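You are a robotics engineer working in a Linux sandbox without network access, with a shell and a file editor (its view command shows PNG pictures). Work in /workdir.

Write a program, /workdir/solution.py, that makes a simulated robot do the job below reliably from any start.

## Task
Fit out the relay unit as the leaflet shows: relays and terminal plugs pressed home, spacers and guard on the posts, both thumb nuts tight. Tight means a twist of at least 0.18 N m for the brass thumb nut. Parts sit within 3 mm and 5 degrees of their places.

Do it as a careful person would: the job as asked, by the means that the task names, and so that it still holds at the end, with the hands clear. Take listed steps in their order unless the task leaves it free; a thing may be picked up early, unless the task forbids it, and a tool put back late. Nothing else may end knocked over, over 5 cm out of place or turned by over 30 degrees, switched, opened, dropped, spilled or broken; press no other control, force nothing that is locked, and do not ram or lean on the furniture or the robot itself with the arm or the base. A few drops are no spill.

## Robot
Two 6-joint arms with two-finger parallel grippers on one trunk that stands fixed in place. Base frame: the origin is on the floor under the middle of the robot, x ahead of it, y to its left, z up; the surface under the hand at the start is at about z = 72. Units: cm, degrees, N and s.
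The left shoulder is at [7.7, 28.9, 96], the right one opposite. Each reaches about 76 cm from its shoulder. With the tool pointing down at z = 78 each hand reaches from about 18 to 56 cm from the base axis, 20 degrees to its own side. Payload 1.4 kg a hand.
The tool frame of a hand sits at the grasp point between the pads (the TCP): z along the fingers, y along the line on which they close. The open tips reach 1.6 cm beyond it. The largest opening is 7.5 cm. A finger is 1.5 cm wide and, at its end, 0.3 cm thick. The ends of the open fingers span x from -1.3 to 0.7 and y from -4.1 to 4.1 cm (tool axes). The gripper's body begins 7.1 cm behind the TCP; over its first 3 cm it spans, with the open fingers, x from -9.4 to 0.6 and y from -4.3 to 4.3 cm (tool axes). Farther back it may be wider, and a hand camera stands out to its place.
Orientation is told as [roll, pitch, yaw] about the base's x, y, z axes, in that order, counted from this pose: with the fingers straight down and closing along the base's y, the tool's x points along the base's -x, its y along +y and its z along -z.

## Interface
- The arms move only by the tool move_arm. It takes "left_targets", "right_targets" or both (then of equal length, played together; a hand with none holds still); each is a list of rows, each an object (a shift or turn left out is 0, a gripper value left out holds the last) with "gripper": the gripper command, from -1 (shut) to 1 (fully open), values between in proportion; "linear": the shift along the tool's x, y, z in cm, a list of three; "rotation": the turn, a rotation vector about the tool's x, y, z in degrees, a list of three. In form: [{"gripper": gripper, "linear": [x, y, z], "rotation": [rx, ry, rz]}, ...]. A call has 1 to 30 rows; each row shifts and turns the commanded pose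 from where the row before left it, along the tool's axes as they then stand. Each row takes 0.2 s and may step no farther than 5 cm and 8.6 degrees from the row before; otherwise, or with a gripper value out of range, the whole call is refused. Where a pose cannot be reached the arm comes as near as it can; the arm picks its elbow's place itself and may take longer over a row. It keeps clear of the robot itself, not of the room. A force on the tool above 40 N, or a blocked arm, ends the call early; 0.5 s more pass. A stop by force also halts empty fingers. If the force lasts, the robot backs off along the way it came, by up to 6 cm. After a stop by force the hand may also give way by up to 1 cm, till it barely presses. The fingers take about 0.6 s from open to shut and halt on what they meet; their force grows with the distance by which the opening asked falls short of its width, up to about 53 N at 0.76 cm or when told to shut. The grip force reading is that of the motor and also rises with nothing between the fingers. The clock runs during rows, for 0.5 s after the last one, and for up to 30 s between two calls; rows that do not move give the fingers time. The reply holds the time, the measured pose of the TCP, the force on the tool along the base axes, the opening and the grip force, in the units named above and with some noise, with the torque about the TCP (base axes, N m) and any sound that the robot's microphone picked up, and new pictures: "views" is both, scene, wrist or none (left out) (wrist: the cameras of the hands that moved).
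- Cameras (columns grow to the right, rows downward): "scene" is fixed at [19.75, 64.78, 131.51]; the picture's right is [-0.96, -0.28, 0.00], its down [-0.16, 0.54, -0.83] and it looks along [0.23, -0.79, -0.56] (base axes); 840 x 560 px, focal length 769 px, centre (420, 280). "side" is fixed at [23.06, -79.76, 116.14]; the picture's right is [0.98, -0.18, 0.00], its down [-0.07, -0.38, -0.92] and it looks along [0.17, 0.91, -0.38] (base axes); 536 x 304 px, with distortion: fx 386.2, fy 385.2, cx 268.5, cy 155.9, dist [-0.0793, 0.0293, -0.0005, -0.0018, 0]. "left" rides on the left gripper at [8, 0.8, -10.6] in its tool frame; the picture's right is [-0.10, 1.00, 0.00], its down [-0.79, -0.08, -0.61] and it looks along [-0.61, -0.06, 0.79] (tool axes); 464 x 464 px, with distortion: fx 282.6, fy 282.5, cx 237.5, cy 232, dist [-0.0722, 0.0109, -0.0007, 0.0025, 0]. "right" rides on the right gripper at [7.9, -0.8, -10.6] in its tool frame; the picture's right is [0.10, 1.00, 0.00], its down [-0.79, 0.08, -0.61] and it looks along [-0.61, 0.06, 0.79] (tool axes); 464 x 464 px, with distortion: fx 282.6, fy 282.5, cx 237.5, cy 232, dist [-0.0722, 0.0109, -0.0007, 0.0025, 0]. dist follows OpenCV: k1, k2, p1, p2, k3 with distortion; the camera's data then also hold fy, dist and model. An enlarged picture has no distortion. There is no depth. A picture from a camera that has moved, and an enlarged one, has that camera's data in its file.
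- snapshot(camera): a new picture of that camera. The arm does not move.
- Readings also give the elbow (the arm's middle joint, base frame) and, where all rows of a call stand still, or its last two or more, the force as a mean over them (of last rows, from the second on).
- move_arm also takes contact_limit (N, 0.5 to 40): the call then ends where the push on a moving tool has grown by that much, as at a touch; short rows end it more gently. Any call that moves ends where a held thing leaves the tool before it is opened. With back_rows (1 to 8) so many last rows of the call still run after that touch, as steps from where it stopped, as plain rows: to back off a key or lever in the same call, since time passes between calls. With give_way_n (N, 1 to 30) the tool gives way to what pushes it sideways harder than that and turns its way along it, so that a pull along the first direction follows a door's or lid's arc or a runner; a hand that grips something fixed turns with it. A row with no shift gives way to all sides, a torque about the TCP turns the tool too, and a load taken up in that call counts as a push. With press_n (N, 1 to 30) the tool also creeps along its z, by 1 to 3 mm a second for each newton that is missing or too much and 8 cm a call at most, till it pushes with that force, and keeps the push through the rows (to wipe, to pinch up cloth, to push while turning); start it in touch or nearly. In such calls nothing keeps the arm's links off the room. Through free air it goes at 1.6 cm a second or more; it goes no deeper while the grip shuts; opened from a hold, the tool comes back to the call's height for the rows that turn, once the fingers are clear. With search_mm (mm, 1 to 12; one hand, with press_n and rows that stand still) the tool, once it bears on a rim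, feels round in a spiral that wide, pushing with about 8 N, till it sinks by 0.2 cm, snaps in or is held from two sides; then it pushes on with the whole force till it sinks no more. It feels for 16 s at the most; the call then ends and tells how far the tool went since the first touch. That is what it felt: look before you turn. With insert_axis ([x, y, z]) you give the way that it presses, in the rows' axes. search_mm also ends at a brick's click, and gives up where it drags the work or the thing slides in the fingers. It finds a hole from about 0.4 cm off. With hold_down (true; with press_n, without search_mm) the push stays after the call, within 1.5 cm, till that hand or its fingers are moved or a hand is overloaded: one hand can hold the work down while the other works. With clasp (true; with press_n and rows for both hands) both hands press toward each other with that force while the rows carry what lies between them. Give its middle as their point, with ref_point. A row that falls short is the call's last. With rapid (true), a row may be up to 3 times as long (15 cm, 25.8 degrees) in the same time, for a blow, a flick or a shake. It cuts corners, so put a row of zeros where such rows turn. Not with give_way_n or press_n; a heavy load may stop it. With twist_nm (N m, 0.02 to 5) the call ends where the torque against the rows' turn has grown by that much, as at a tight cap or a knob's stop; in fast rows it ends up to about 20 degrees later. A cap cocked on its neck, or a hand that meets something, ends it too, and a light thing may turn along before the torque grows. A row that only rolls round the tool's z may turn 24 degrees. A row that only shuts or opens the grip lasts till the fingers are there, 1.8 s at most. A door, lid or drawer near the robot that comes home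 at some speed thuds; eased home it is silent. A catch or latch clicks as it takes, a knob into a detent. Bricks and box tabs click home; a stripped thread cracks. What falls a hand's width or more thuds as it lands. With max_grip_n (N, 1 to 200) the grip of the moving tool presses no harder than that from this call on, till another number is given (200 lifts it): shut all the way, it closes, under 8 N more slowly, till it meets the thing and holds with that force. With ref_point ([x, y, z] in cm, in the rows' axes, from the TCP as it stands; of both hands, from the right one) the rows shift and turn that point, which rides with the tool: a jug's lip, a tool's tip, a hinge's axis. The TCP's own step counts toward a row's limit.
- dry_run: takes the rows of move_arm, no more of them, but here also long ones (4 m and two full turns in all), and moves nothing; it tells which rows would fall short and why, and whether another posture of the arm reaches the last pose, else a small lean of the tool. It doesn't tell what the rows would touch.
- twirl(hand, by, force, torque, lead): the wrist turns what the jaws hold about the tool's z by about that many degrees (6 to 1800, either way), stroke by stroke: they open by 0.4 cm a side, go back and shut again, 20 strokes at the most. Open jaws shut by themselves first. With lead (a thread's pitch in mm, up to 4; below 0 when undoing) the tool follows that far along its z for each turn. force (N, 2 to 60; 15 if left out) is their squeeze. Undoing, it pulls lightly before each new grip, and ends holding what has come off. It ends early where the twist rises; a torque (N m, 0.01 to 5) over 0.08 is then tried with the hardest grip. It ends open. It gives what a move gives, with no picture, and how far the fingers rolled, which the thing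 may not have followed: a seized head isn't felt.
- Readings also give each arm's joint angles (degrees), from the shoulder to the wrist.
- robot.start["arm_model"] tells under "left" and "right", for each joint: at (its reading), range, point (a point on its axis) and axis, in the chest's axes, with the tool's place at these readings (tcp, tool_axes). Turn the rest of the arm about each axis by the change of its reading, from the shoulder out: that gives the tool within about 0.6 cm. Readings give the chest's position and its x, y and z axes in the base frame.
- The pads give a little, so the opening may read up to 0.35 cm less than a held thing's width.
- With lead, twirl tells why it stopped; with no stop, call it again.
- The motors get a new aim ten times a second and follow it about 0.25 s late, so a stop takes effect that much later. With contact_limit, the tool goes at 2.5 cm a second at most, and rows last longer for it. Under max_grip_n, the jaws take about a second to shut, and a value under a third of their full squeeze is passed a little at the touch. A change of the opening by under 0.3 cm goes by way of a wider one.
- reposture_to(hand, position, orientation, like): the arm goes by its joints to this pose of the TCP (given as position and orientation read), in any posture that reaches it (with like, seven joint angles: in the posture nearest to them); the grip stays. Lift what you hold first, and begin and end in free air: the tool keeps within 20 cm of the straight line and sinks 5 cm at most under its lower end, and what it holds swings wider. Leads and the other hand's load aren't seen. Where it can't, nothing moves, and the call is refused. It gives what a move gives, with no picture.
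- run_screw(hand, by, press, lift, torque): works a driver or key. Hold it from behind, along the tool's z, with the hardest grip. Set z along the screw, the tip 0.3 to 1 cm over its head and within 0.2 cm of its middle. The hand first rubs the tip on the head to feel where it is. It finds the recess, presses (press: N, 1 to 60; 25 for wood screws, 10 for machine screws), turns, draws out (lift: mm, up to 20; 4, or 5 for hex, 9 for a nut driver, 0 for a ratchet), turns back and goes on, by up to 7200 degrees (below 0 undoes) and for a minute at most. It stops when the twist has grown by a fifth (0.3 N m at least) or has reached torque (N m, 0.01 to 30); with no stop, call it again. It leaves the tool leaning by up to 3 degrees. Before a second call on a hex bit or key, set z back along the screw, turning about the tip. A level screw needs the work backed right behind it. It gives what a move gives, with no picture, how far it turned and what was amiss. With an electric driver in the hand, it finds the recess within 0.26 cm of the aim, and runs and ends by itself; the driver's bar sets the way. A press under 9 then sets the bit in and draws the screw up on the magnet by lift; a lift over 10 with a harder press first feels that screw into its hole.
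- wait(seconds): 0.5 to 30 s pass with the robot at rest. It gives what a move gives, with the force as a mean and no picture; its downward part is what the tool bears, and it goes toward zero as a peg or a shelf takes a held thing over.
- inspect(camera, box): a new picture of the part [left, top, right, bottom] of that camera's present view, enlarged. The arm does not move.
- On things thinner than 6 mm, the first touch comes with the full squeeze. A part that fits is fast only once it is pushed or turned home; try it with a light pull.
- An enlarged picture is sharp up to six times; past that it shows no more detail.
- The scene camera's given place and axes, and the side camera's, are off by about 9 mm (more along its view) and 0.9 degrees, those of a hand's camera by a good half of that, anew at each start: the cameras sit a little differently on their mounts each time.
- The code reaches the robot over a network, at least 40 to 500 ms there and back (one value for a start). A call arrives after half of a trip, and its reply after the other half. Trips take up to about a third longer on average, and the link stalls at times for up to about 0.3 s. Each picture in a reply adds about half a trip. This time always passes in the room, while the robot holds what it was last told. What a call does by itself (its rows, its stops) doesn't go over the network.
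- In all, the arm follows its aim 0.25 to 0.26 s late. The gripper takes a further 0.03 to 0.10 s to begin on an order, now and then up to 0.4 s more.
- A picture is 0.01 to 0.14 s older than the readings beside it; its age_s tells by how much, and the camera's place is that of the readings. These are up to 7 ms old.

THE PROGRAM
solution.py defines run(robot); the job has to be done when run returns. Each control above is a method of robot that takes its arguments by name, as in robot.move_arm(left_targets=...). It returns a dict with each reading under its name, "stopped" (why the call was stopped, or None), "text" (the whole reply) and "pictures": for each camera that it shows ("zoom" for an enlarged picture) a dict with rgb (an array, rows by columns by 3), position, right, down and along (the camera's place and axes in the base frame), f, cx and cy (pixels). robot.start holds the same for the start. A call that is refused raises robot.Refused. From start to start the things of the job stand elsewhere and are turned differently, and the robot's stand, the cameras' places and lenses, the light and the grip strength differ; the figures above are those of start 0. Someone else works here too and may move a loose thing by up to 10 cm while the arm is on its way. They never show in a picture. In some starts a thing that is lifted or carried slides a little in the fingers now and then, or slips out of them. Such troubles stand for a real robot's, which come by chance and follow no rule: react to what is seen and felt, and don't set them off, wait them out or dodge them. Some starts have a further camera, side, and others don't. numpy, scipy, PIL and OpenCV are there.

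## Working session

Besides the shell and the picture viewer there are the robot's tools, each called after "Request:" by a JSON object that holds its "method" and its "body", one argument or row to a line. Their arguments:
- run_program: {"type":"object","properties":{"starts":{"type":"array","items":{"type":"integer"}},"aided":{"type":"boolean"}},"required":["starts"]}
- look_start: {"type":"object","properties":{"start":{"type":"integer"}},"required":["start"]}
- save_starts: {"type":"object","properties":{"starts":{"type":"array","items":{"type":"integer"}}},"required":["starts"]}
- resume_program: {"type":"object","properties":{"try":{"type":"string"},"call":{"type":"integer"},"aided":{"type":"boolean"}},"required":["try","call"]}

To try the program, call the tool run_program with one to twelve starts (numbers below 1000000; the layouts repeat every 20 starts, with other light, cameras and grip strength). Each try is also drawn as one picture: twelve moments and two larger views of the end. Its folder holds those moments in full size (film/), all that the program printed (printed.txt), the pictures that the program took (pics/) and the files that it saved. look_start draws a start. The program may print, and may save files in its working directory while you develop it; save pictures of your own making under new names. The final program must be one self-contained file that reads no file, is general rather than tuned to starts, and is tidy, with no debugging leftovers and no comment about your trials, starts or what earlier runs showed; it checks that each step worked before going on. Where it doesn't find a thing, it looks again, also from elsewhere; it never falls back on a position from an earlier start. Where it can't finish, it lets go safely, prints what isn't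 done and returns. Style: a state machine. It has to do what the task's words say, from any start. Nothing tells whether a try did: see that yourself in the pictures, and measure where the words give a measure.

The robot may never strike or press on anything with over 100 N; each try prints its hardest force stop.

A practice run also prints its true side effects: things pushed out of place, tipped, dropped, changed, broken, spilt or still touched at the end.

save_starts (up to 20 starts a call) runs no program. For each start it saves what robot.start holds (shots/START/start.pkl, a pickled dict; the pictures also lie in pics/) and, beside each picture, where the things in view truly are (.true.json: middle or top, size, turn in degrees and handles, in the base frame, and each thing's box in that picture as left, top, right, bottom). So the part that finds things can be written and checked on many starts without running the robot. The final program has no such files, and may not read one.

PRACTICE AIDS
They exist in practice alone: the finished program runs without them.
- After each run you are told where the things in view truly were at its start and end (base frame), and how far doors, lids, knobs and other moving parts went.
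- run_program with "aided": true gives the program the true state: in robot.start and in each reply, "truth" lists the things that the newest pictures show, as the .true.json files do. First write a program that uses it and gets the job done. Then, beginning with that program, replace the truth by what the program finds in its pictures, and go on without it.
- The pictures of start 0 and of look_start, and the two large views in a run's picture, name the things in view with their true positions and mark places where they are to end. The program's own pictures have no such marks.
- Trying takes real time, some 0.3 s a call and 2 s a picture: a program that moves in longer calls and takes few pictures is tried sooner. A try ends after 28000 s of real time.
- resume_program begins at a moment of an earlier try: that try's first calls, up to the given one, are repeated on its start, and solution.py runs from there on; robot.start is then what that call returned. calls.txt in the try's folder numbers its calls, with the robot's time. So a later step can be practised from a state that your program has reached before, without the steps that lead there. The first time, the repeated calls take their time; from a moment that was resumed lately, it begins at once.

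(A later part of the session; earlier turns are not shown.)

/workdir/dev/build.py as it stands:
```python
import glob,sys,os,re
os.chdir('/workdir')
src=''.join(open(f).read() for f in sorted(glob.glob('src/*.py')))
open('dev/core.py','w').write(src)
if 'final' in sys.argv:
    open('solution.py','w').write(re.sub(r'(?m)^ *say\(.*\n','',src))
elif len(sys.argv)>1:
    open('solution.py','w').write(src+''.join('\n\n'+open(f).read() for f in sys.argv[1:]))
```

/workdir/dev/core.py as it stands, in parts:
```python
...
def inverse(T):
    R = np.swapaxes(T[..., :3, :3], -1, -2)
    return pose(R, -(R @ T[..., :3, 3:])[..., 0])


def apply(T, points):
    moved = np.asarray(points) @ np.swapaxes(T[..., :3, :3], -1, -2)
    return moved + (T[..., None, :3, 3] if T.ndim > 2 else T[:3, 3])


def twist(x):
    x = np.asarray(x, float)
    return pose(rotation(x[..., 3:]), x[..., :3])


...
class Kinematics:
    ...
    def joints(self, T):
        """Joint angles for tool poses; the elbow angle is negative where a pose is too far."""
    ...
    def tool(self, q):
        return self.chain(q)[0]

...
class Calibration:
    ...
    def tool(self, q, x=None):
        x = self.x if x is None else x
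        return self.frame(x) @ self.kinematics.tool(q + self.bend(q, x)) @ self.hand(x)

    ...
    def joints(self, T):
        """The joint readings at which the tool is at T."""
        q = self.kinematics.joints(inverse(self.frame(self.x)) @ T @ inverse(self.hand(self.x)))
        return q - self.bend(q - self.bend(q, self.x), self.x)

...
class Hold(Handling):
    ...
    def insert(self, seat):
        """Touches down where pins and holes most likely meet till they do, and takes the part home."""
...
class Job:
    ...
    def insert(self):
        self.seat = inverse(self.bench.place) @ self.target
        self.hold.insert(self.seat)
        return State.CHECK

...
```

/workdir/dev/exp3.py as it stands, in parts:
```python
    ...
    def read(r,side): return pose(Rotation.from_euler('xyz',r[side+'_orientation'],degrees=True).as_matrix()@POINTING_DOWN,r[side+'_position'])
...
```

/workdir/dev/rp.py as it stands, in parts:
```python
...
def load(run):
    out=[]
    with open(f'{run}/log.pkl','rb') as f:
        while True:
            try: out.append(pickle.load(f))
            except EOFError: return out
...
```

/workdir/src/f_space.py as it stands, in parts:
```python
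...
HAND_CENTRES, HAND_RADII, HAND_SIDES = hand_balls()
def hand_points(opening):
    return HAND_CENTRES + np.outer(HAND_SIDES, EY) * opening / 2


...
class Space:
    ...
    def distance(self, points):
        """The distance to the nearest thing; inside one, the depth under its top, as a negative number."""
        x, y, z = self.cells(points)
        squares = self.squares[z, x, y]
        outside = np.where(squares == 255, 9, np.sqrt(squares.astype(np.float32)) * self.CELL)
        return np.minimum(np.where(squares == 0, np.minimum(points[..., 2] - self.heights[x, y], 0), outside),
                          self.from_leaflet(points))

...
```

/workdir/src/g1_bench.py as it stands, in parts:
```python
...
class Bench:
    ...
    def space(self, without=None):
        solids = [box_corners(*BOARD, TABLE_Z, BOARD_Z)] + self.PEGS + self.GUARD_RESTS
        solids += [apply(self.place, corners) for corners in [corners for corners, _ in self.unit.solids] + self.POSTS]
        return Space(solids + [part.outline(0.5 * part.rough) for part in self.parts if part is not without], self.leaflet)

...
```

View /workdir/view/a.png

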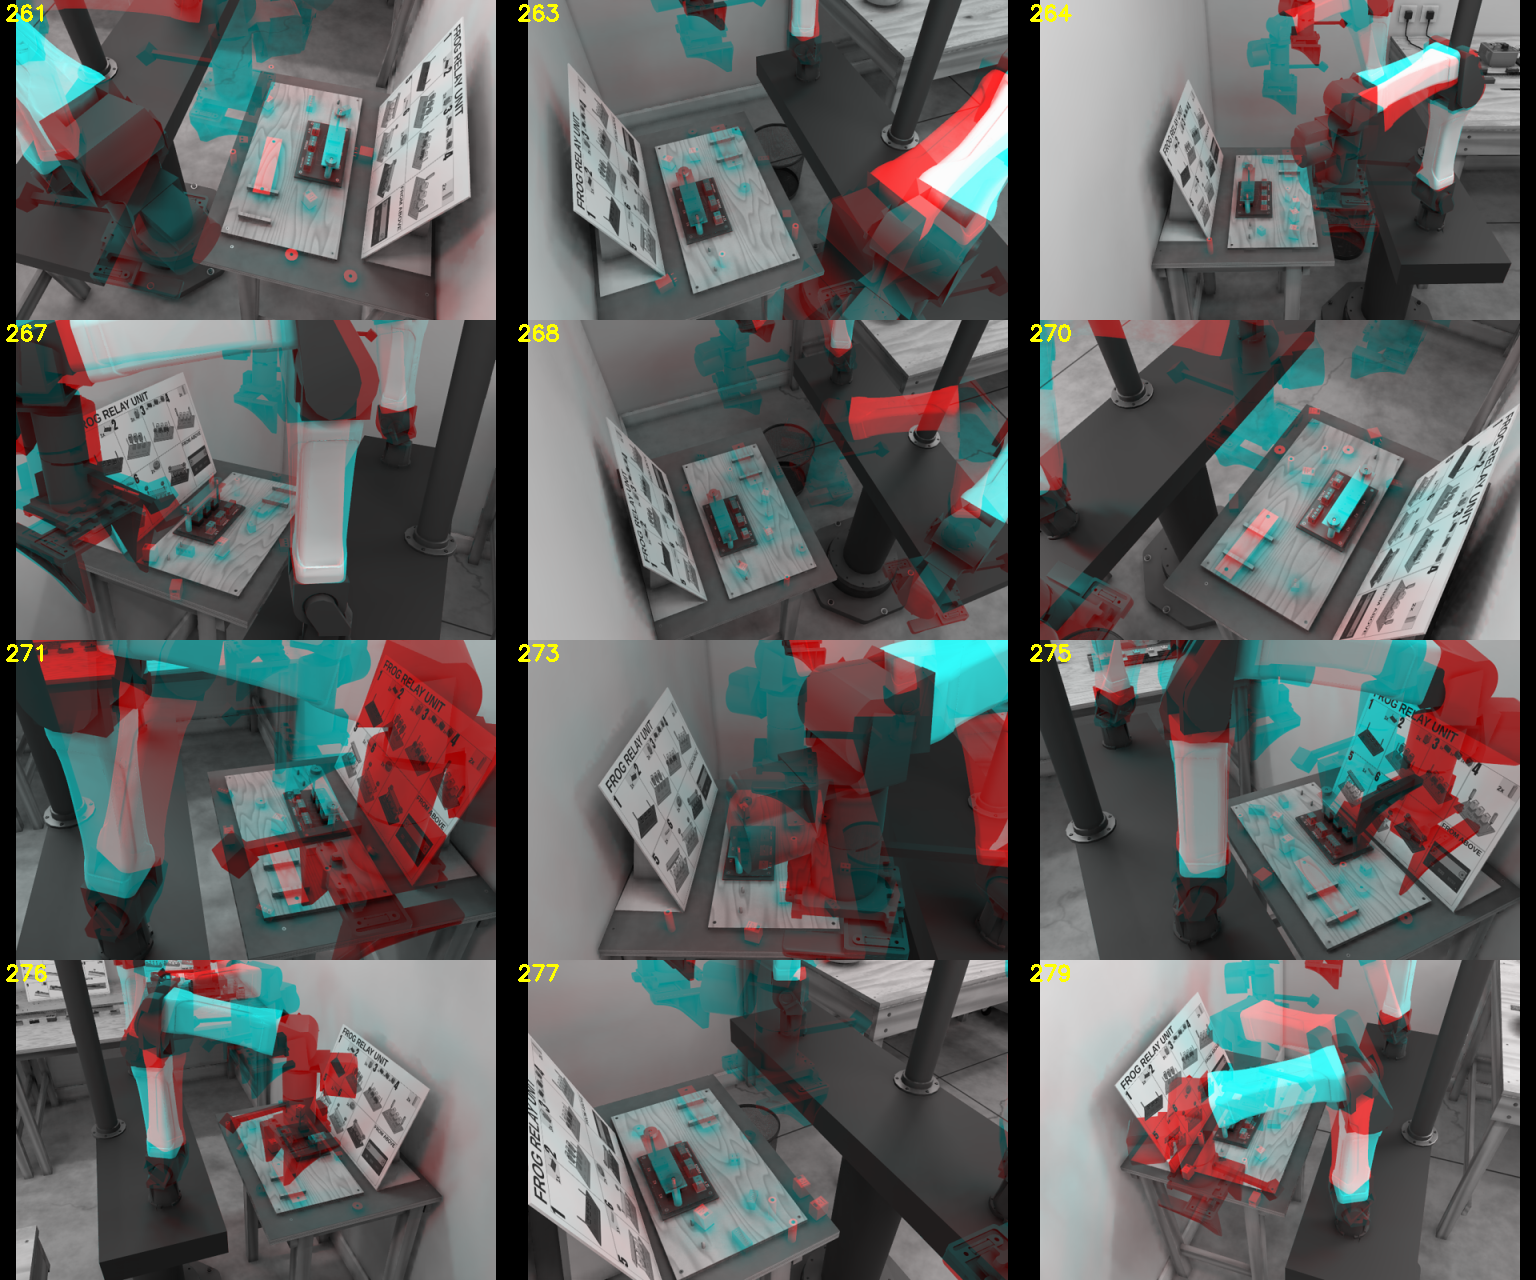

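```bash
cd /workdir/dev && cat > t36.py <<'E'
import cv2,glob,sys,numpy as np
ims=[]
for run in sorted(glob.glob('../runs/'+sys.argv[1])):
    fs=sorted(glob.glob(run+'/film/*.png'));a,b=(cv2.imread(f) for f in (fs[0],fs[-1]))
    ga,gb=(cv2.cvtColor(x,cv2.COLOR_BGR2GRAY) for x in (a,b))
    im=np.dstack([gb,gb,ga]);im=cv2.resize(im,(512,320),interpolation=cv2.INTER_AREA);cv2.putText(im,run[-3:],(5,20),0,0.7,(0,255,255),2);ims.append(im)
cv2.imwrite('../view/a.png',np.vstack([np.hstack(ims[i:i+3]) for i in range(0,12,3)]))
E
python3 t36.py '027_*'; for f in ../runs/031_*/out.txt; do awk -v f=${f:17:3} '/^## /{s=$0} /travel margin/{if($3<-0.25) print f, s, "|", p, "|", $0} {p=substr($0,1,90)}' $f; done | cut -c1-230; grep -h -i "tight" ../runs/031_start26*/out.txt | cut -c1-200 | tail -14
```

```text
263 ## PICK green plug clock 578 |   plan right width 2.9 tool [13.31 -16.94 75.51] at [-19.25 -9.75 -0.96] | travel margin -0.94 stops 4
263 ## EXAMINE spacer clock 748 | travel margin 0.92 stops 2 | travel margin -2.09 stops 4
267 ## EXAMINE green plug clock 483 | ## EXAMINE green plug clock 483 | travel margin -0.29 stops 2
270 ## PICK green plug clock 517 | travel margin 1.12 stops 2 | travel margin -0.45 stops 4
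270 ## EXAMINE green plug clock 550 | ## EXAMINE green plug clock 550 | travel margin -0.35 stops 4
270 ## PICK green plug clock 570 |   plan right width 1.5 tool [16.43 -35.14 18.34] at [7.73 11.34 -0.61] | travel margin -0.29 stops 2
270 ## PICK green plug clock 570 | travel margin -0.29 stops 2 | travel margin -0.31 stops 4
271 ## EXAMINE relay clock 163 | ## EXAMINE relay clock 163 | travel margin -0.33 stops 2
271 ## EXAMINE nut clock 1115 | travel margin 0.29 stops 2 | travel margin -0.59 stops 4
273 ## PICK orange plug clock 322 |   plan left width 2.0 tool [-26.09 -21.92 -97.37] at [-19.75 5.11 -0.96] | travel margin -1.05 stops 4
277 ## EXAMINE relay clock 161 | travel margin 0.56 stops 4 | travel margin -0.43 stops 2
277 ## FINISH nut clock 1314 | ## FINISH nut clock 1314 | travel margin -0.35 stops 4
  tighten [0.33 0.46 0.32] angle 79 (array([0.04, -0.21, -0.02]), np.float64(81.3350261761467)) F [5.10 1.50 1.00] M [-0.05 0.46 0.32] w 2.47 
  tighten [0.23 0.36 0.45 0.35] angle 16 (array([-0.07, -0.11, -0.14]), np.float64(19.241607238099643)) F [-0.70 -0.10 0.80] M [0.19 0.01 0.35] w 2.45 
  tighten [0.24 0.28 0.28 0.30 0.34 0.34 0.31 0.28 0.18 0.48] angle -272 (array([-0.02, 0.30, 0.05]), np.float64(90.39394404336123)) F [5.30 4.70 0.10] M [-0.27 0.15 0.48] w 2.3 
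  tighten [0.18 0.35 0.39 0.37] angle 3 (array([-0.06, -0.09, 0.01]), np.float64(5.57550289192553)) F [-2.20 0.00 0.70] M [0.30 -0.04 0.37] w 2.4 
  tighten [0.31 0.26 0.34 0.29 0.53] angle 74 (array([-0.12, 0.17, 0.12]), np.float64(76.20548507375615)) F [14.20 5.40 -0.50] M [0.04 0.44 0.53] w 2.48 
  tighten [0.26 0.30 0.38 0.38 0.38] angle -16 (array([-0.12, -0.19, -0.01]), np.float64(-12.413901914428587)) F [-1.40 1.10 0.30] M [0.10 0.02 0.38] w 2.44 
  tighten [0.32 0.20 0.28 0.35 0.34 0.26 0.27 0.30 0.13 0.35 0.41] angle -274 (array([0.10, 0.26, 0.13]), np.float64(89.51226977639239)) F [-1.40 -1.60 0.80] M [0.00 0.26 0.41] w 2.29 
  tighten [0.25 0.35 0.33 0.26 0.22 0.28 0.09 0.33 0.37 0.40] angle -12 (array([-0.45, -0.01, 0.06]), np.float64(-9.671039679551612)) F [-0.70 0.90 1.90] M [0.02 -0.01 0.40] w 2.31 
  tighten [0.07 0.18 0.38 0.33 0.39] angle 57 (array([-0.10, 0.01, 0.07]), np.float64(59.613696160125066)) F [3.00 -0.50 0.70] M [-0.06 -0.07 0.39] w 2.47 
  tighten [0.17 0.26 0.22 0.26 0.30 0.16 0.33 0.38 0.29 0.39 0.46] angle -8 (array([0.18, 0.33, -0.04]), np.float64(-4.862707734225002)) F [-0.20 -0.30 -1.80] M [-0.05 -0.21 0.46] w 2.29 
```

View /workdir/view/a.png

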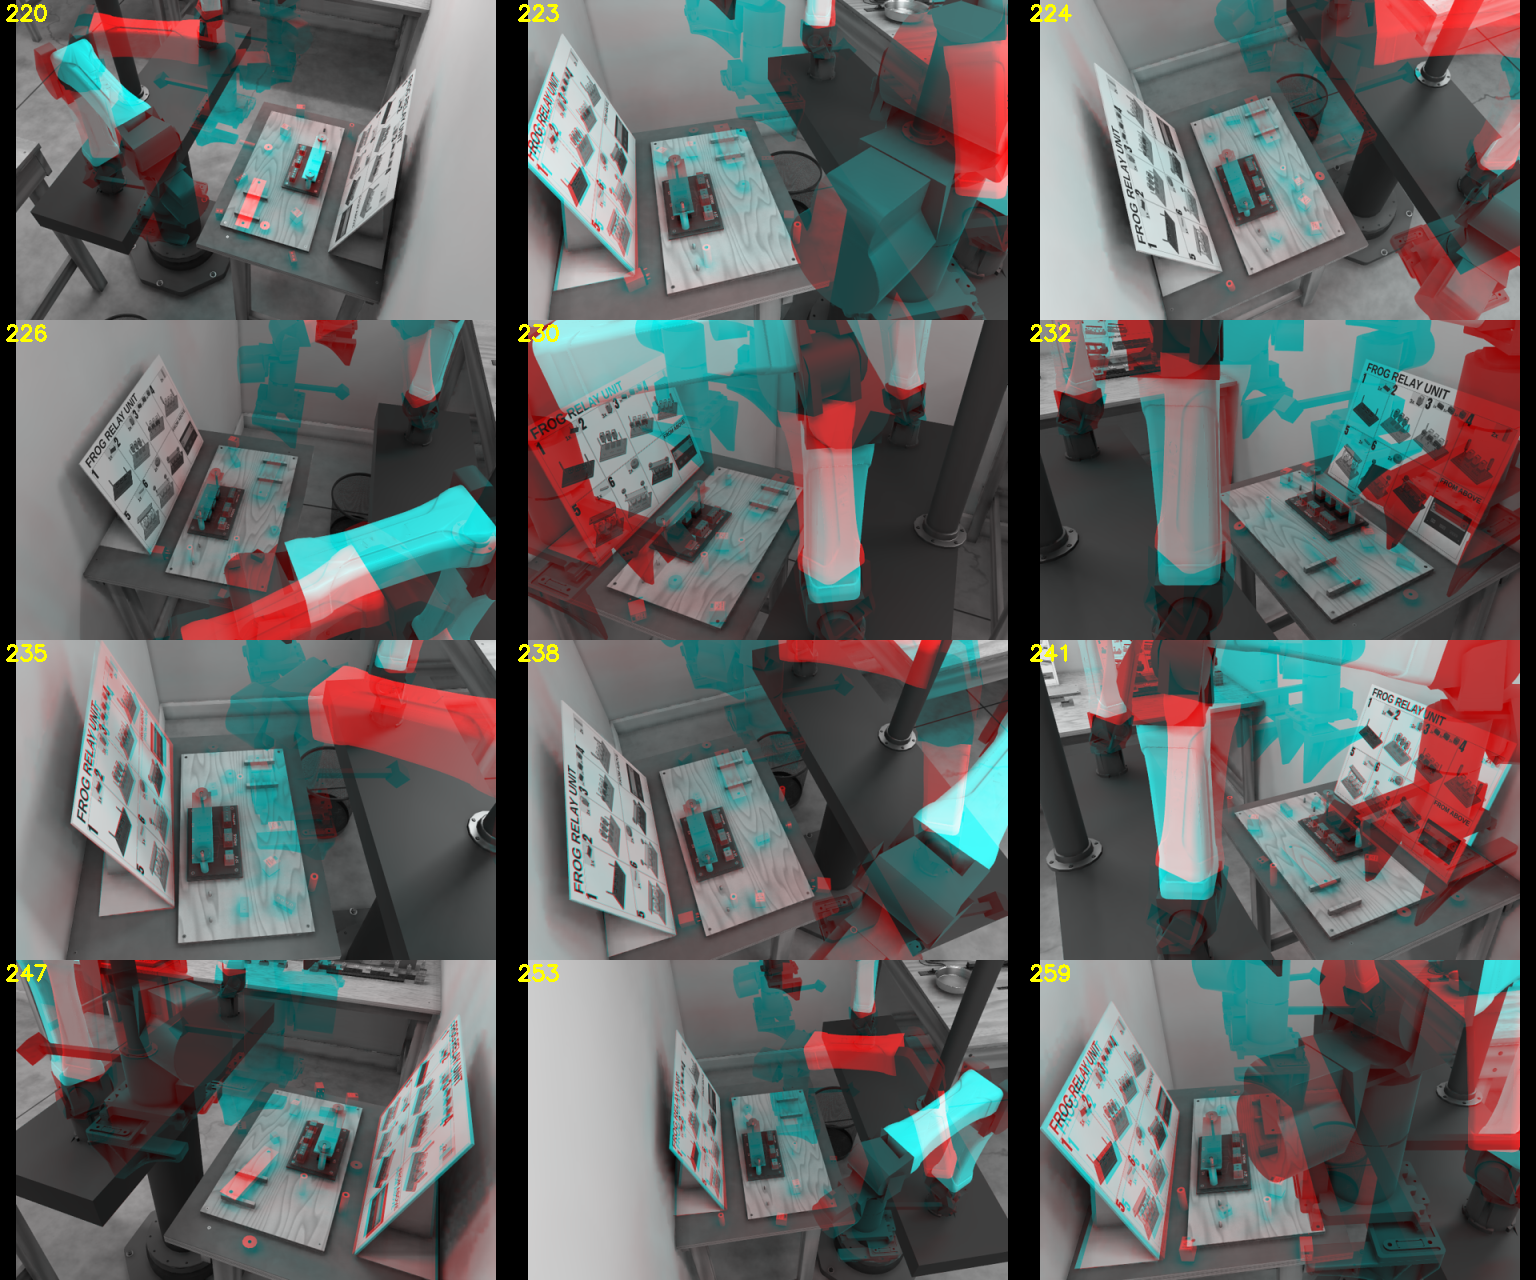

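```bash
cd /workdir/dev && cat > t37.py <<'E'
from rp import *
run='../runs/031_start263'
cps=sorted(int(re.search(r'cp(\d+)',f).group(1)) for f in glob.glob(run+'/cp*.pkl'))
txt=open(run+'/out.txt').read().split('\n');i=[k for k,l in enumerate(txt) if 'margin -2.09' in l][0]
print('\n'.join(l[:160] for l in txt[i-6:i+4]))
n=int([l for l in txt[:i] if l.startswith('checkpoint')][-1].split()[1])
job=pickle.load(open(f'{run}/cp{n}.pkl','rb'))[1][0];b=job.bench;sp=b.space()
for l in load(run):
    if l['kind']=='move' and 748<l['clock']<775 and len(l['rows'])>4:
        arm=b.arms[l['side']=='left'];T=arm.kinematics.tool(l['goal']+l['lead']);Ts=[]
        for r in l['rows']: T=T@twist(np.r_[r['linear'],r['rotation']]);Ts.append(T)
        Ts=np.array(Ts);B=hand_points(7.5);x,y,z=np.moveaxis(apply(Ts,B),-1,0)
        trunk=np.maximum(x-np.interp(z,(88,92),(17.2,15.9)),abs(y)-42)-HAND_RADII
        d=sp.distance(apply(arm.calibration.tool(arm.kinematics.joints(Ts)),B))-HAND_RADII;k=np.unravel_index(trunk.argmin(),trunk.shape)
        print(l['clock'],l['side'],len(Ts),'ok',l['ok'],'F',l['F'],'trunk %.1f'%trunk.min(),B[k[1]],apply(Ts,B)[k],'table %.1f'%d.min())
E
python3 t37.py
```

```text
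  unit [-0.05 0.09 0.03] [-0.07 0.29 -0.10] sup 0.88 match 0.76 seen 1050 pic 160
  seated [0.04 -0.10 -0.15 -0.34 0.36 0.17] sup 0.94 match 0.90 pic 161
## CHOOSE spacer clock 748
checkpoint 475 CHOOSE
## EXAMINE spacer clock 748
travel margin 0.92 stops 2
travel margin -2.09 stops 4
examine spacer [162, 163] [-18.00 14.32 2.54 74.26 -163.79 0.35] sup 0.98 match 0.85 lead 1.86
## PICK spacer clock 761
  total 1.1
748.5 left 6 ok True F [-0.8, 1.0, -0.8] trunk 22.1 [0.58 -6.12 -5.20] [39.48 4.45 88.91] table 7.3
753.0 left 13 ok True F [-1.4, -0.2, 1.1] trunk -18.0 [-9.50 -6.12 -5.20] [-1.63 14.24 92.67] table 7.4
761.0 left 33 ok True F [3.1, -5.4, -0.1] trunk -1.4 [8.20 1.20 -12.40] [16.06 4.76 99.89] table 7.4
768.4 left 19 ok True F [-4.2, -3.1, -2.7] trunk 3.5 [8.20 -1.20 -12.40] [20.97 42.40 113.20] table 7.4
```

```bash
cd /workdir/dev && python3 - <<'E'
s=open('t37.py').read()
s=s.replace("for r in l['rows']: T=T@twist(np.r_[r['linear'],r['rotation']]);Ts.append(T)","for r in l['rows'][::-1]: Ts.insert(0,T);T=T@inverse(twist(np.r_[r['linear'],r['rotation']]))")
s+="        if trunk.min()<1: print(trunk.min(1).round(1));print(arm.kinematics.joints(Ts[[0,len(Ts)//2,-1]]).round(0),Ts[[0,len(Ts)//2,-1],:3,3]);print('arrived off by',(l['q']-l['goal']).round(1))\n"
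open('t37.py','w').write(s)
E
python3 t37.py | tail -16
```

```text
travel margin 0.92 stops 2
travel margin -2.09 stops 4
examine spacer [162, 163] [-18.00 14.32 2.54 74.26 -163.79 0.35] sup 0.98 match 0.85 lead 1.86
## PICK spacer clock 761
  total 1.1
748.5 left 6 ok True F [-0.8, 1.0, -0.8] trunk 21.7 [-5.72 -6.12 -5.20] [39.39 -1.44 87.81] table 6.3
753.0 left 13 ok True F [-1.4, -0.2, 1.1] trunk 1.7 [0.58 -6.12 -5.20] [19.10 14.17 88.90] table 2.0
761.0 left 33 ok True F [3.1, -5.4, -0.1] trunk -0.4 [8.20 1.20 -12.40] [17.10 4.19 101.75] table 7.4
[3.60 5.00 6.20 7.30 7.10 6.60 6.20 6.00 5.10 4.00 3.00 2.00 1.30 0.60 0.20 -0.20 -0.30 -0.30 -0.40 -0.30 -0.10 0.20 0.70 1.40 2.20 3.10 4.10 3.20 2.30 1.20 0.90 0.50 0.10]
[[-43.00 83.00 112.00 -38.00 -12.00 49.00]
 [-47.00 71.00 87.00 -16.00 1.00 -40.00]
 [-50.00 75.00 106.00 -25.00 12.00 -108.00]] [[26.35 10.66 85.22]
 [25.66 5.28 89.70]
 [24.15 7.05 83.90]]
arrived off by [-0.10 -0.20 -0.10 0.10 0.10 -0.10]
768.4 left 19 ok True F [-4.2, -3.1, -2.7] trunk 1.1 [8.20 -1.20 -12.40] [18.63 42.52 112.50] table 7.4
```

```bash
cd /workdir && python3 dev/build.py final && python3 dev/lint.py && bash dev/smoke.sh && diff /tmp/final_027.py solution.py; cp solution.py /tmp/final_032.py; cp -r src /tmp/src_032; grep -n "open(\|say(\|pickle\|import" solution.py
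```

```text
unused defs ['prepare', 'choose', 'pick', 'make_room', 'route', 'recover']
unused attrs set()
unused globals {'_'}
lines 2310 long []
words []
colours []
undefined set()
unknown attrs set()
reached first move
242c242
< LEAFLET_WIDTH, LEAFLET_TOP = 42.0, np.array([13.6, 0.0, 29.0])
---
> LEAFLET_WIDTH, LEAFLET_TOP = 42.0, np.array([8.8, 0.0, 29.0])
1052c1052
<                           self.from_leaflet(motor) - 3.5)
---
>                           self.from_leaflet(motor) - 4.2)
1225c1225,1228
<         """Takes the tool to a pose in free air, over everything on the way. A load is given as points in the tool frame."""
---
>         """Takes the tool to a pose in free air, over everything on the way. A load is given as points in the tool frame.
> 
>         The fingers open as the move begins, or at its end where they have no room before.
>         """
1226a1230,1232
>         if opening and space.clearance(arm, arm.tool, opening) < min(space.clearance(arm, arm.tool, arm.width) - 0.1, 0.3):
>             self.travel(arm, goal, load=load, space=space)
>             return arm.grip(opening)
1:import enum
3:import cv2
4:import numpy as np
5:from scipy.spatial import ConvexHull
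6:from scipy.spatial.transform import Rotation
```

Request:
{"method": "run_program", "body": {
  "starts": [300,302,303,305,306,307,309,312,313,314,315,319],
  "aided": false
}}

```text
start 300: the program ran to its end; ended at 1796 s after 953 calls; force stops 0; side effects: none; picture: runs/032_start300/film.png
truly, at the start (base frame, cm): white spacer middle [57.4, 17.8, 74.4], turned -32.0 degrees; white spacer middle [28.9, 3.9, 72.6], turned 88.0 degrees; relay guard middle [37.5, -17.3, 74.6], turned -89.0 degrees; yellow relay middle [38.8, 10.5, 75.0], turned 74.0 degrees; yellow relay middle [40.6, 21.3, 74.1], turned 103.0 degrees; yellow relay middle [50.0, -17.7, 75.0], turned -121.0 degrees; orange terminal plug middle [30.2, -22.0, 73.0], turned 13.0 degrees; green terminal plug middle [52.2, -28.4, 73.0], turned -61.0 degrees; blue terminal plug middle [31.9, -10.1, 73.9], turned 63.0 degrees; brass thumb nut middle [35.6, 3.4, 73.5], turned -18.0 degrees; brass thumb nut middle [43.0, -22.4, 73.5], turned 68.0 degrees; relay unit middle [48.7, -0.3, 76.7], turned -90.0 degrees; relay unit leaflet middle [66.9, -2.8, 86.5], turned -90.0 degrees
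truly, at the end (base frame, cm): white spacer middle [50.5, 6.4, 76.5], turned -110.0 degrees; white spacer middle [50.3, -7.1, 76.5], turned -1.0 degrees; relay guard middle [50.4, -0.3, 78.8], turned -91.0 degrees; yellow relay middle [50.4, 3.4, 76.5], turned -91.0 degrees; yellow relay middle [50.4, -0.3, 76.5], turned -91.0 degrees; yellow relay middle [50.3, -4.0, 76.5], turned -91.0 degrees; orange terminal plug middle [45.7, 4.7, 75.1], turned -91.0 degrees; green terminal plug middle [45.7, 0.2, 75.1], turned -91.0 degrees; blue terminal plug middle [45.6, -4.9, 75.2], turned -91.0 degrees; brass thumb nut middle [50.3, -7.1, 80.0], turned -82.0 degrees; brass thumb nut middle [50.5, 6.5, 80.0], turned 118.0 degrees
The relay unit is fitted out.

start 302: the program ran to its end; ended at 1737 s after 1109 calls; force stops 0; side effects: none; picture: runs/032_start302/film.png
truly, at the start (base frame, cm): white spacer middle [34.9, 5.1, 75.3], turned 121.0 degrees; white spacer middle [38.0, 11.5, 75.3], turned -117.0 degrees; relay guard middle [32.8, -16.1, 74.3], turned -92.0 degrees; yellow relay middle [33.9, 0.6, 75.0], turned 132.0 degrees; yellow relay middle [41.9, 7.5, 75.0], turned 68.0 degrees; yellow relay middle [27.3, 9.1, 75.0], turned 95.0 degrees; orange terminal plug middle [46.3, 7.6, 73.9], turned 108.0 degrees; green terminal plug middle [33.2, 12.0, 73.9], turned 16.0 degrees; blue terminal plug middle [25.2, -19.1, 73.0], turned -94.0 degrees; brass thumb nut middle [59.2, -30.6, 72.6], turned 12.0 degrees; brass thumb nut middle [27.5, -0.6, 73.5], turned -134.0 degrees; relay unit middle [43.7, -5.3, 76.7], turned -90.0 degrees; relay unit leaflet middle [62.0, -4.6, 86.5], turned -89.0 degrees
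truly, at the end (base frame, cm): white spacer middle [45.6, -12.0, 76.5], turned 168.0 degrees; white spacer middle [45.5, 1.6, 76.5], turned -180.0 degrees; relay guard middle [45.5, -5.2, 78.8], turned -90.0 degrees; yellow relay middle [45.6, -5.3, 76.5], turned -90.0 degrees; yellow relay middle [45.5, -1.6, 76.5], turned -90.0 degrees; yellow relay middle [45.6, -9.0, 76.5], turned -90.0 degrees; orange terminal plug middle [40.8, -0.3, 75.1], turned -90.0 degrees; green terminal plug middle [40.9, -4.8, 75.1], turned -90.0 degrees; blue terminal plug middle [40.9, -9.9, 75.1], turned -90.0 degrees; brass thumb nut middle [45.6, -12.0, 80.0], turned -95.0 degrees; brass thumb nut middle [45.5, 1.5, 80.0], turned 120.0 degrees
The relay unit is fitted out.

start 303: the program ran to its end; ended at 1645 s after 1022 calls; force stops 0; side effects: none; picture: runs/032_start303/film.png
truly, at the start (base frame, cm): white spacer middle [25.5, 9.0, 74.4], turned -120.0 degrees; white spacer middle [42.8, 10.6, 75.3], turned -60.0 degrees; relay guard middle [32.5, -22.3, 74.6], turned -89.0 degrees; yellow relay middle [55.1, 10.6, 73.3], turned -75.0 degrees; yellow relay middle [41.2, -21.4, 75.0], turned -98.0 degrees; yellow relay middle [48.1, -20.9, 75.0], turned 46.0 degrees; orange terminal plug middle [25.0, 3.1, 72.7], turned -108.0 degrees; green terminal plug middle [24.3, -15.1, 73.0], turned -14.0 degrees; blue terminal plug middle [27.1, -27.5, 73.9], turned 139.0 degrees; brass thumb nut middle [39.4, -32.3, 72.6], turned 170.0 degrees; brass thumb nut middle [31.9, -7.5, 73.5], turned 143.0 degrees; relay unit middle [43.7, -5.3, 76.7], turned -90.0 degrees; relay unit leaflet middle [61.4, -12.4, 86.5], turned -91.0 degrees
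truly, at the end (base frame, cm): white spacer middle [45.4, -12.0, 76.5], turned -113.0 degrees; white spacer middle [45.5, 1.6, 76.5], turned -152.0 degrees; relay guard middle [45.5, -5.1, 78.8], turned -90.0 degrees; yellow relay middle [45.4, -8.9, 76.5], turned -90.0 degrees; yellow relay middle [45.5, -5.2, 76.5], turned -90.0 degrees; yellow relay middle [45.5, -1.4, 76.5], turned -90.0 degrees; orange terminal plug middle [40.7, -0.1, 75.1], turned -90.0 degrees; green terminal plug middle [40.8, -4.6, 75.1], turned -90.0 degrees; blue terminal plug middle [40.7, -9.7, 75.1], turned -90.0 degrees; brass thumb nut middle [45.5, 1.7, 80.0], turned 129.0 degrees; brass thumb nut middle [45.4, -11.9, 80.0], turned 109.0 degrees
The relay unit is fitted out.

start 305: the program ran to its end; ended at 1599 s after 940 calls; force stops 0; side effects: none; picture: runs/032_start305/film.png
truly, at the start (base frame, cm): white spacer middle [37.7, 9.6, 75.3], turned -137.0 degrees; white spacer middle [51.7, 25.8, 74.4], turned -150.0 degrees; relay guard middle [38.1, -8.8, 74.6], turned -86.0 degrees; yellow relay middle [46.0, 26.9, 74.1], turned -44.0 degrees; yellow relay middle [51.5, 21.3, 75.0], turned 72.0 degrees; yellow relay middle [57.4, 15.1, 74.1], turned -10.0 degrees; orange terminal plug middle [33.8, 9.4, 73.9], turned -179.0 degrees; green terminal plug middle [56.6, -11.7, 73.6], turned 17.0 degrees; blue terminal plug middle [37.8, 16.7, 73.9], turned 51.0 degrees; brass thumb nut middle [45.6, 19.2, 73.5], turned -157.0 degrees; brass thumb nut middle [49.0, -11.1, 73.5], turned -85.0 degrees; relay unit middle [48.7, 4.7, 76.7], turned -90.0 degrees; relay unit leaflet middle [66.9, 2.2, 86.5], turned -90.0 degrees
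truly, at the end (base frame, cm): white spacer middle [50.5, 11.5, 76.5], turned -136.0 degrees; white spacer middle [50.4, -2.0, 76.5], turned 120.0 degrees; relay guard middle [50.5, 4.7, 78.8], turned -90.0 degrees; yellow relay middle [50.4, 8.4, 76.5], turned -90.0 degrees; yellow relay middle [50.4, 4.7, 76.5], turned -90.0 degrees; yellow relay middle [50.4, 1.0, 76.5], turned -90.0 degrees; orange terminal plug middle [45.7, 9.7, 75.1], turned -90.0 degrees; green terminal plug middle [45.7, 5.2, 75.1], turned -90.0 degrees; blue terminal plug middle [45.7, 0.1, 75.1], turned -89.0 degrees; brass thumb nut middle [50.4, 11.5, 80.0], turned 163.0 degrees; brass thumb nut middle [50.4, -2.1, 80.0], turned -115.0 degrees
The relay unit is fitted out.

start 306: the program ran to its end; ended at 1803 s after 1100 calls; force stops 0; side effects: none; picture: runs/032_start306/film.png
truly, at the start (base frame, cm): white spacer middle [55.4, 10.0, 75.3], turned 168.0 degrees; white spacer middle [45.6, 5.2, 75.3], turned -131.0 degrees; relay guard middle [43.0, -19.2, 74.6], turned -96.0 degrees; yellow relay middle [63.3, 10.1, 73.3], turned 92.0 degrees; yellow relay middle [45.2, 9.8, 75.0], turned 115.0 degrees; yellow relay middle [55.6, -29.4, 75.0], turned -103.0 degrees; orange terminal plug middle [45.8, 17.6, 73.0], turned -35.0 degrees; green terminal plug middle [40.3, 6.5, 73.9], turned -17.0 degrees; blue terminal plug middle [53.6, -23.8, 73.9], turned -52.0 degrees; brass thumb nut middle [37.9, -1.8, 73.5], turned -166.0 degrees; brass thumb nut middle [36.7, -10.3, 73.5], turned 132.0 degrees
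truly, at the end (base frame, cm): white spacer middle [55.7, 1.5, 76.5], turned -164.0 degrees; white spacer middle [55.5, -12.1, 76.5], turned -154.0 degrees; relay guard middle [55.5, -5.3, 78.8], turned 89.0 degrees; yellow relay middle [55.5, -9.0, 76.5], turned -91.0 degrees; yellow relay middle [55.5, -5.3, 76.5], turned -91.0 degrees; yellow relay middle [55.6, -1.6, 76.5], turned -91.0 degrees; orange terminal plug middle [50.9, -0.2, 75.1], turned -91.0 degrees; green terminal plug middle [50.9, -4.7, 75.1], turned -91.0 degrees; blue terminal plug middle [50.8, -9.8, 75.1], turned -91.0 degrees; brass thumb nut middle [55.4, -12.1, 80.0], turned 137.0 degrees; brass thumb nut middle [55.7, 1.5, 80.0], turned 127.0 degrees
The relay unit is fitted out.

start 307: the program ran to its end; ended at 1678 s after 970 calls; force stops 0; side effects: none; picture: runs/032_start307/film.png
truly, at the start (base frame, cm): white spacer middle [51.7, -19.9, 74.4], turned -43.0 degrees; white spacer middle [43.4, -19.0, 75.3], turned -143.0 degrees; relay guard middle [32.5, -19.0, 74.6], turned -103.0 degrees; yellow relay middle [47.5, 13.4, 75.0], turned 108.0 degrees; yellow relay middle [34.9, 5.3, 75.0], turned 174.0 degrees; yellow relay middle [38.2, 18.1, 73.3], turned 23.0 degrees; orange terminal plug middle [33.3, -6.0, 73.9], turned 136.0 degrees; green terminal plug middle [24.3, -4.1, 72.7], turned 117.0 degrees; blue terminal plug middle [42.5, 8.1, 73.9], turned -174.0 degrees; brass thumb nut middle [37.9, -33.4, 72.6], turned -78.0 degrees; brass thumb nut middle [52.3, -7.4, 72.6], turned 0.0 degrees; relay unit middle [43.7, -5.3, 76.7], turned -90.0 degrees; relay unit leaflet middle [61.9, -7.8, 86.5], turned -90.0 degrees
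truly, at the end (base frame, cm): white spacer middle [45.6, 1.5, 76.5], turned 41.0 degrees; white spacer middle [45.6, -12.1, 76.5], turned -65.0 degrees; relay guard middle [45.6, -5.2, 78.8], turned -90.0 degrees; yellow relay middle [45.5, -1.5, 76.5], turned -90.0 degrees; yellow relay middle [45.5, -5.3, 76.5], turned -90.0 degrees; yellow relay middle [45.5, -8.9, 76.5], turned -90.0 degrees; orange terminal plug middle [40.9, -0.2, 75.1], turned -90.0 degrees; green terminal plug middle [40.8, -4.7, 75.1], turned -90.0 degrees; blue terminal plug middle [40.8, -9.8, 75.1], turned -90.0 degrees; brass thumb nut middle [45.5, -12.1, 80.0], turned -76.0 degrees; brass thumb nut middle [45.6, 1.5, 80.0], turned 14.0 degrees
The relay unit is fitted out.

start 309: the program ran to its end; ended at 1678 s after 990 calls; force stops 0; side effects: none; picture: runs/032_start309/film.png
truly, at the start (base frame, cm): white spacer middle [30.2, -4.5, 74.4], turned -147.0 degrees; white spacer middle [35.0, 0.0, 75.3], turned 37.0 degrees; relay guard middle [36.8, -12.3, 74.6], turned -87.0 degrees; yellow relay middle [47.9, 26.3, 74.1], turned 177.0 degrees; yellow relay middle [34.9, 16.1, 75.0], turned -67.0 degrees; yellow relay middle [57.8, 20.8, 73.3], turned 117.0 degrees; orange terminal plug middle [44.5, -8.6, 73.9], turned -94.0 degrees; green terminal plug middle [52.5, 26.6, 72.7], turned -177.0 degrees; blue terminal plug middle [43.8, 20.3, 73.9], turned -64.0 degrees; brass thumb nut middle [28.8, 4.2, 72.6], turned -63.0 degrees; brass thumb nut middle [49.5, -23.4, 72.6], turned -168.0 degrees; relay unit middle [48.7, 4.7, 76.7], turned -90.0 degrees; relay unit leaflet middle [66.6, 2.5, 86.5], turned -91.0 degrees
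truly, at the end (base frame, cm): white spacer middle [50.4, -2.1, 76.5], turned -153.0 degrees; white spacer middle [50.5, 11.6, 76.5], turned -19.0 degrees; relay guard middle [50.5, 4.7, 78.8], turned -90.0 degrees; yellow relay middle [50.5, 1.0, 76.5], turned -90.0 degrees; yellow relay middle [50.5, 4.7, 76.5], turned -90.0 degrees; yellow relay middle [50.5, 8.4, 76.5], turned -90.0 degrees; orange terminal plug middle [45.8, 9.7, 75.1], turned -90.0 degrees; green terminal plug middle [45.8, 5.2, 75.1], turned -90.0 degrees; blue terminal plug middle [45.8, 0.1, 75.1], turned -90.0 degrees; brass thumb nut middle [50.5, 11.5, 80.0], turned -49.0 degrees; brass thumb nut middle [50.4, -2.1, 80.0], turned -174.0 degrees
The relay unit is fitted out.

start 312: the program ran to its end; ended at 1516 s after 915 calls; force stops 0; side effects: none; picture: runs/032_start312/film.png
truly, at the start (base frame, cm): white spacer middle [37.5, 5.6, 75.3], turned 132.0 degrees; white spacer middle [30.6, 17.8, 74.4], turned -117.0 degrees; relay guard middle [40.0, -14.9, 74.2], turned -90.0 degrees; yellow relay middle [48.8, -13.9, 75.0], turned 155.0 degrees; yellow relay middle [48.2, 15.1, 75.0], turned -66.0 degrees; yellow relay middle [54.5, 15.0, 75.0], turned 97.0 degrees; orange terminal plug middle [29.5, -12.9, 73.0], turned 19.0 degrees; green terminal plug middle [51.2, -22.0, 73.9], turned 114.0 degrees; blue terminal plug middle [54.2, -17.2, 73.9], turned -157.0 degrees; brass thumb nut middle [30.4, 5.0, 72.8], turned 60.0 degrees; brass thumb nut middle [46.3, -28.1, 72.6], turned -150.0 degrees; relay unit middle [48.7, -0.3, 76.7], turned -90.0 degrees; relay unit leaflet middle [67.5, -5.9, 86.5], turned -91.0 degrees
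truly, at the end (base frame, cm): white spacer middle [50.5, 6.5, 76.5], turned 88.0 degrees; white spacer middle [50.3, -7.1, 76.5], turned -105.0 degrees; relay guard middle [50.5, -0.2, 78.8], turned -91.0 degrees; yellow relay middle [50.4, -0.3, 76.5], turned -91.0 degrees; yellow relay middle [50.5, 3.4, 76.5], turned -91.0 degrees; yellow relay middle [50.3, -4.0, 76.5], turned -91.0 degrees; orange terminal plug middle [45.8, 4.8, 75.1], turned -92.0 degrees; green terminal plug middle [45.7, 0.3, 75.1], turned -92.0 degrees; blue terminal plug middle [45.6, -4.8, 75.1], turned -92.0 degrees; brass thumb nut middle [50.5, 6.5, 80.0], turned -39.0 degrees; brass thumb nut middle [50.2, -7.1, 80.0], turned -155.0 degrees
The relay unit is fitted out.

start 313: the program ran to its end; ended at 1058 s after 483 calls; force stops 0; side effects: none; picture: runs/032_start313/film.png
truly, at the start (base frame, cm): white spacer middle [57.3, 19.5, 74.4], turned -104.0 degrees; white spacer middle [34.5, 0.5, 75.3], turned 146.0 degrees; relay guard middle [34.2, -14.3, 74.6], turned -87.0 degrees; yellow relay middle [36.5, 13.3, 75.0], turned -177.0 degrees; yellow relay middle [46.2, -12.7, 75.0], turned 28.0 degrees; yellow relay middle [42.0, 21.9, 74.1], turned -107.0 degrees; orange terminal plug middle [23.8, 4.7, 73.0], turned 170.0 degrees; green terminal plug middle [27.6, 15.8, 73.9], turned -60.0 degrees; blue terminal plug middle [50.3, -23.4, 73.9], turned 74.0 degrees; brass thumb nut middle [26.6, -11.8, 73.5], turned 66.0 degrees; brass thumb nut middle [45.8, -18.9, 73.5], turned -162.0 degrees; relay unit middle [43.7, -0.3, 76.7], turned -90.0 degrees; relay unit leaflet middle [61.7, -5.4, 86.5], turned -92.0 degrees
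truly, at the end (base frame, cm): white spacer middle [53.9, 0.6, 72.6], turned -171.0 degrees; white spacer middle [45.5, -7.1, 76.5], turned 176.0 degrees; relay guard middle [34.2, -14.3, 74.6], turned -87.0 degrees; yellow relay middle [45.5, 3.4, 76.5], turned -90.0 degrees; yellow relay middle [45.5, -0.4, 76.5], turned -90.0 degrees; yellow relay middle [45.5, -4.1, 76.5], turned -90.0 degrees; orange terminal plug middle [40.8, 4.7, 75.1], turned -90.0 degrees; green terminal plug middle [40.8, 0.2, 75.1], turned -90.0 degrees; blue terminal plug middle [40.8, -4.9, 75.1], turned -90.0 degrees; brass thumb nut middle [26.6, -11.8, 73.5], turned 66.0 degrees; brass thumb nut middle [45.8, -18.9, 73.5], turned -162.0 degrees
Not done: a seat without its spacer, a seat without its guard, a seat without its nut, a seat without its nut

start 314: the program ran to its end; ended at 1734 s after 962 calls; force stops 0; side effects: none; picture: runs/032_start314/film.png
truly, at the start (base frame, cm): white spacer middle [52.3, 5.2, 75.3], turned 54.0 degrees; white spacer middle [43.7, 5.3, 75.3], turned 140.0 degrees; relay guard middle [41.9, -27.1, 74.6], turned -93.0 degrees; yellow relay middle [35.6, 12.0, 74.1], turned -155.0 degrees; yellow relay middle [44.0, 12.4, 74.1], turned -168.0 degrees; yellow relay middle [42.8, -2.7, 75.0], turned -121.0 degrees; orange terminal plug middle [34.8, 1.5, 73.0], turned -66.0 degrees; green terminal plug middle [53.4, -38.6, 73.0], turned -96.0 degrees; blue terminal plug middle [42.0, -15.0, 73.9], turned -117.0 degrees; brass thumb nut middle [35.2, -20.3, 72.6], turned 112.0 degrees; brass thumb nut middle [56.3, -30.8, 73.5], turned 162.0 degrees; relay unit middle [53.7, -10.3, 76.7], turned -90.0 degrees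; relay unit leaflet middle [70.8, -14.5, 86.5], turned -87.0 degrees
truly, at the end (base frame, cm): white spacer middle [55.4, -17.1, 76.5], turned 114.0 degrees; white spacer middle [55.4, -3.5, 76.5], turned -176.0 degrees; relay guard middle [55.4, -10.2, 78.8], turned -90.0 degrees; yellow relay middle [55.4, -10.3, 76.5], turned -90.0 degrees; yellow relay middle [55.4, -13.9, 76.5], turned -90.0 degrees; yellow relay middle [55.4, -6.6, 76.5], turned -90.0 degrees; orange terminal plug middle [50.6, -5.3, 75.1], turned -91.0 degrees; green terminal plug middle [50.7, -9.8, 75.1], turned -89.0 degrees; blue terminal plug middle [50.7, -14.9, 75.1], turned -90.0 degrees; brass thumb nut middle [55.4, -3.5, 80.0], turned 105.0 degrees; brass thumb nut middle [55.4, -17.1, 80.0], turned 143.0 degrees
The relay unit is fitted out.

start 315: the program ran to its end; ended at 1727 s after 951 calls; force stops 0; side effects: none; picture: runs/032_start315/film.png
truly, at the start (base frame, cm): white spacer middle [25.6, 1.0, 74.4], turned 29.0 degrees; white spacer middle [37.4, -23.1, 75.3], turned -65.0 degrees; relay guard middle [32.4, -24.3, 74.6], turned -85.0 degrees; yellow relay middle [31.5, -10.7, 75.0], turned -81.0 degrees; yellow relay middle [24.0, -15.0, 73.0], turned 174.0 degrees; yellow relay middle [33.0, -2.8, 75.0], turned -58.0 degrees; orange terminal plug middle [43.3, -23.3, 73.9], turned -84.0 degrees; green terminal plug middle [38.6, 4.5, 73.9], turned 85.0 degrees; blue terminal plug middle [31.3, 4.5, 73.9], turned 144.0 degrees; brass thumb nut middle [42.9, -36.3, 72.8], turned -91.0 degrees; brass thumb nut middle [39.4, -27.2, 73.5], turned 93.0 degrees; relay unit middle [43.7, -10.3, 76.7], turned -90.0 degrees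; relay unit leaflet middle [58.7, -17.9, 86.5], turned -88.0 degrees
truly, at the end (base frame, cm): white spacer middle [45.6, -3.6, 76.5], turned 42.0 degrees; white spacer middle [45.2, -17.2, 76.5], turned 71.0 degrees; relay guard middle [45.4, -10.4, 78.8], turned -91.0 degrees; yellow relay middle [45.4, -10.4, 76.5], turned -91.0 degrees; yellow relay middle [45.3, -14.1, 76.5], turned -91.0 degrees; yellow relay middle [45.4, -6.7, 76.5], turned -91.0 degrees; orange terminal plug middle [40.8, -5.3, 75.1], turned -91.0 degrees; green terminal plug middle [40.7, -9.8, 75.1], turned -91.0 degrees; blue terminal plug middle [40.6, -14.9, 75.1], turned -91.0 degrees; brass thumb nut middle [45.5, -3.6, 80.0], turned 1.0 degrees; brass thumb nut middle [45.2, -17.2, 80.0], turned 76.0 degrees; relay unit leaflet middle [58.7, -17.9, 86.5], turned -88.0 degrees
The relay unit is fitted out.

start 319: the program ran to its end; ended at 1649 s after 948 calls; force stops 0; side effects: none; picture: runs/032_start319/film.png
truly, at the start (base frame, cm): white spacer middle [36.2, 15.4, 75.3], turned -13.0 degrees; white spacer middle [51.4, 10.2, 74.4], turned 104.0 degrees; relay guard middle [32.3, -13.9, 74.6], turned -91.0 degrees; yellow relay middle [30.6, 22.7, 73.3], turned -6.0 degrees; yellow relay middle [33.9, 10.2, 75.0], turned 63.0 degrees; yellow relay middle [50.0, 21.5, 74.1], turned -9.0 degrees; orange terminal plug middle [43.7, 13.5, 73.9], turned -153.0 degrees; green terminal plug middle [45.8, -26.2, 73.6], turned -102.0 degrees; blue terminal plug middle [34.1, -2.2, 73.9], turned 14.0 degrees; brass thumb nut middle [39.9, -25.1, 73.5], turned 137.0 degrees; brass thumb nut middle [43.4, -18.7, 73.5], turned -5.0 degrees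; relay unit middle [43.7, -0.3, 76.7], turned -90.0 degrees; relay unit leaflet middle [60.8, 0.3, 86.5], turned -90.0 degrees
truly, at the end (base frame, cm): white spacer middle [45.4, -7.1, 76.5], turned 23.0 degrees; white spacer middle [45.5, 6.5, 76.5], turned 29.0 degrees; relay guard middle [45.5, -0.3, 78.8], turned -90.0 degrees; yellow relay middle [45.5, 3.4, 76.5], turned -90.0 degrees; yellow relay middle [45.4, -0.3, 76.5], turned -90.0 degrees; yellow relay middle [45.4, -4.0, 76.5], turned -90.0 degrees; orange terminal plug middle [40.8, 4.7, 75.1], turned -91.0 degrees; green terminal plug middle [40.8, 0.2, 75.1], turned -90.0 degrees; blue terminal plug middle [40.7, -4.9, 75.1], turned -90.0 degrees; brass thumb nut middle [45.5, 6.5, 80.0], turned 82.0 degrees; brass thumb nut middle [45.4, -7.1, 80.0], turned -37.0 degrees
The relay unit is fitted out.
```

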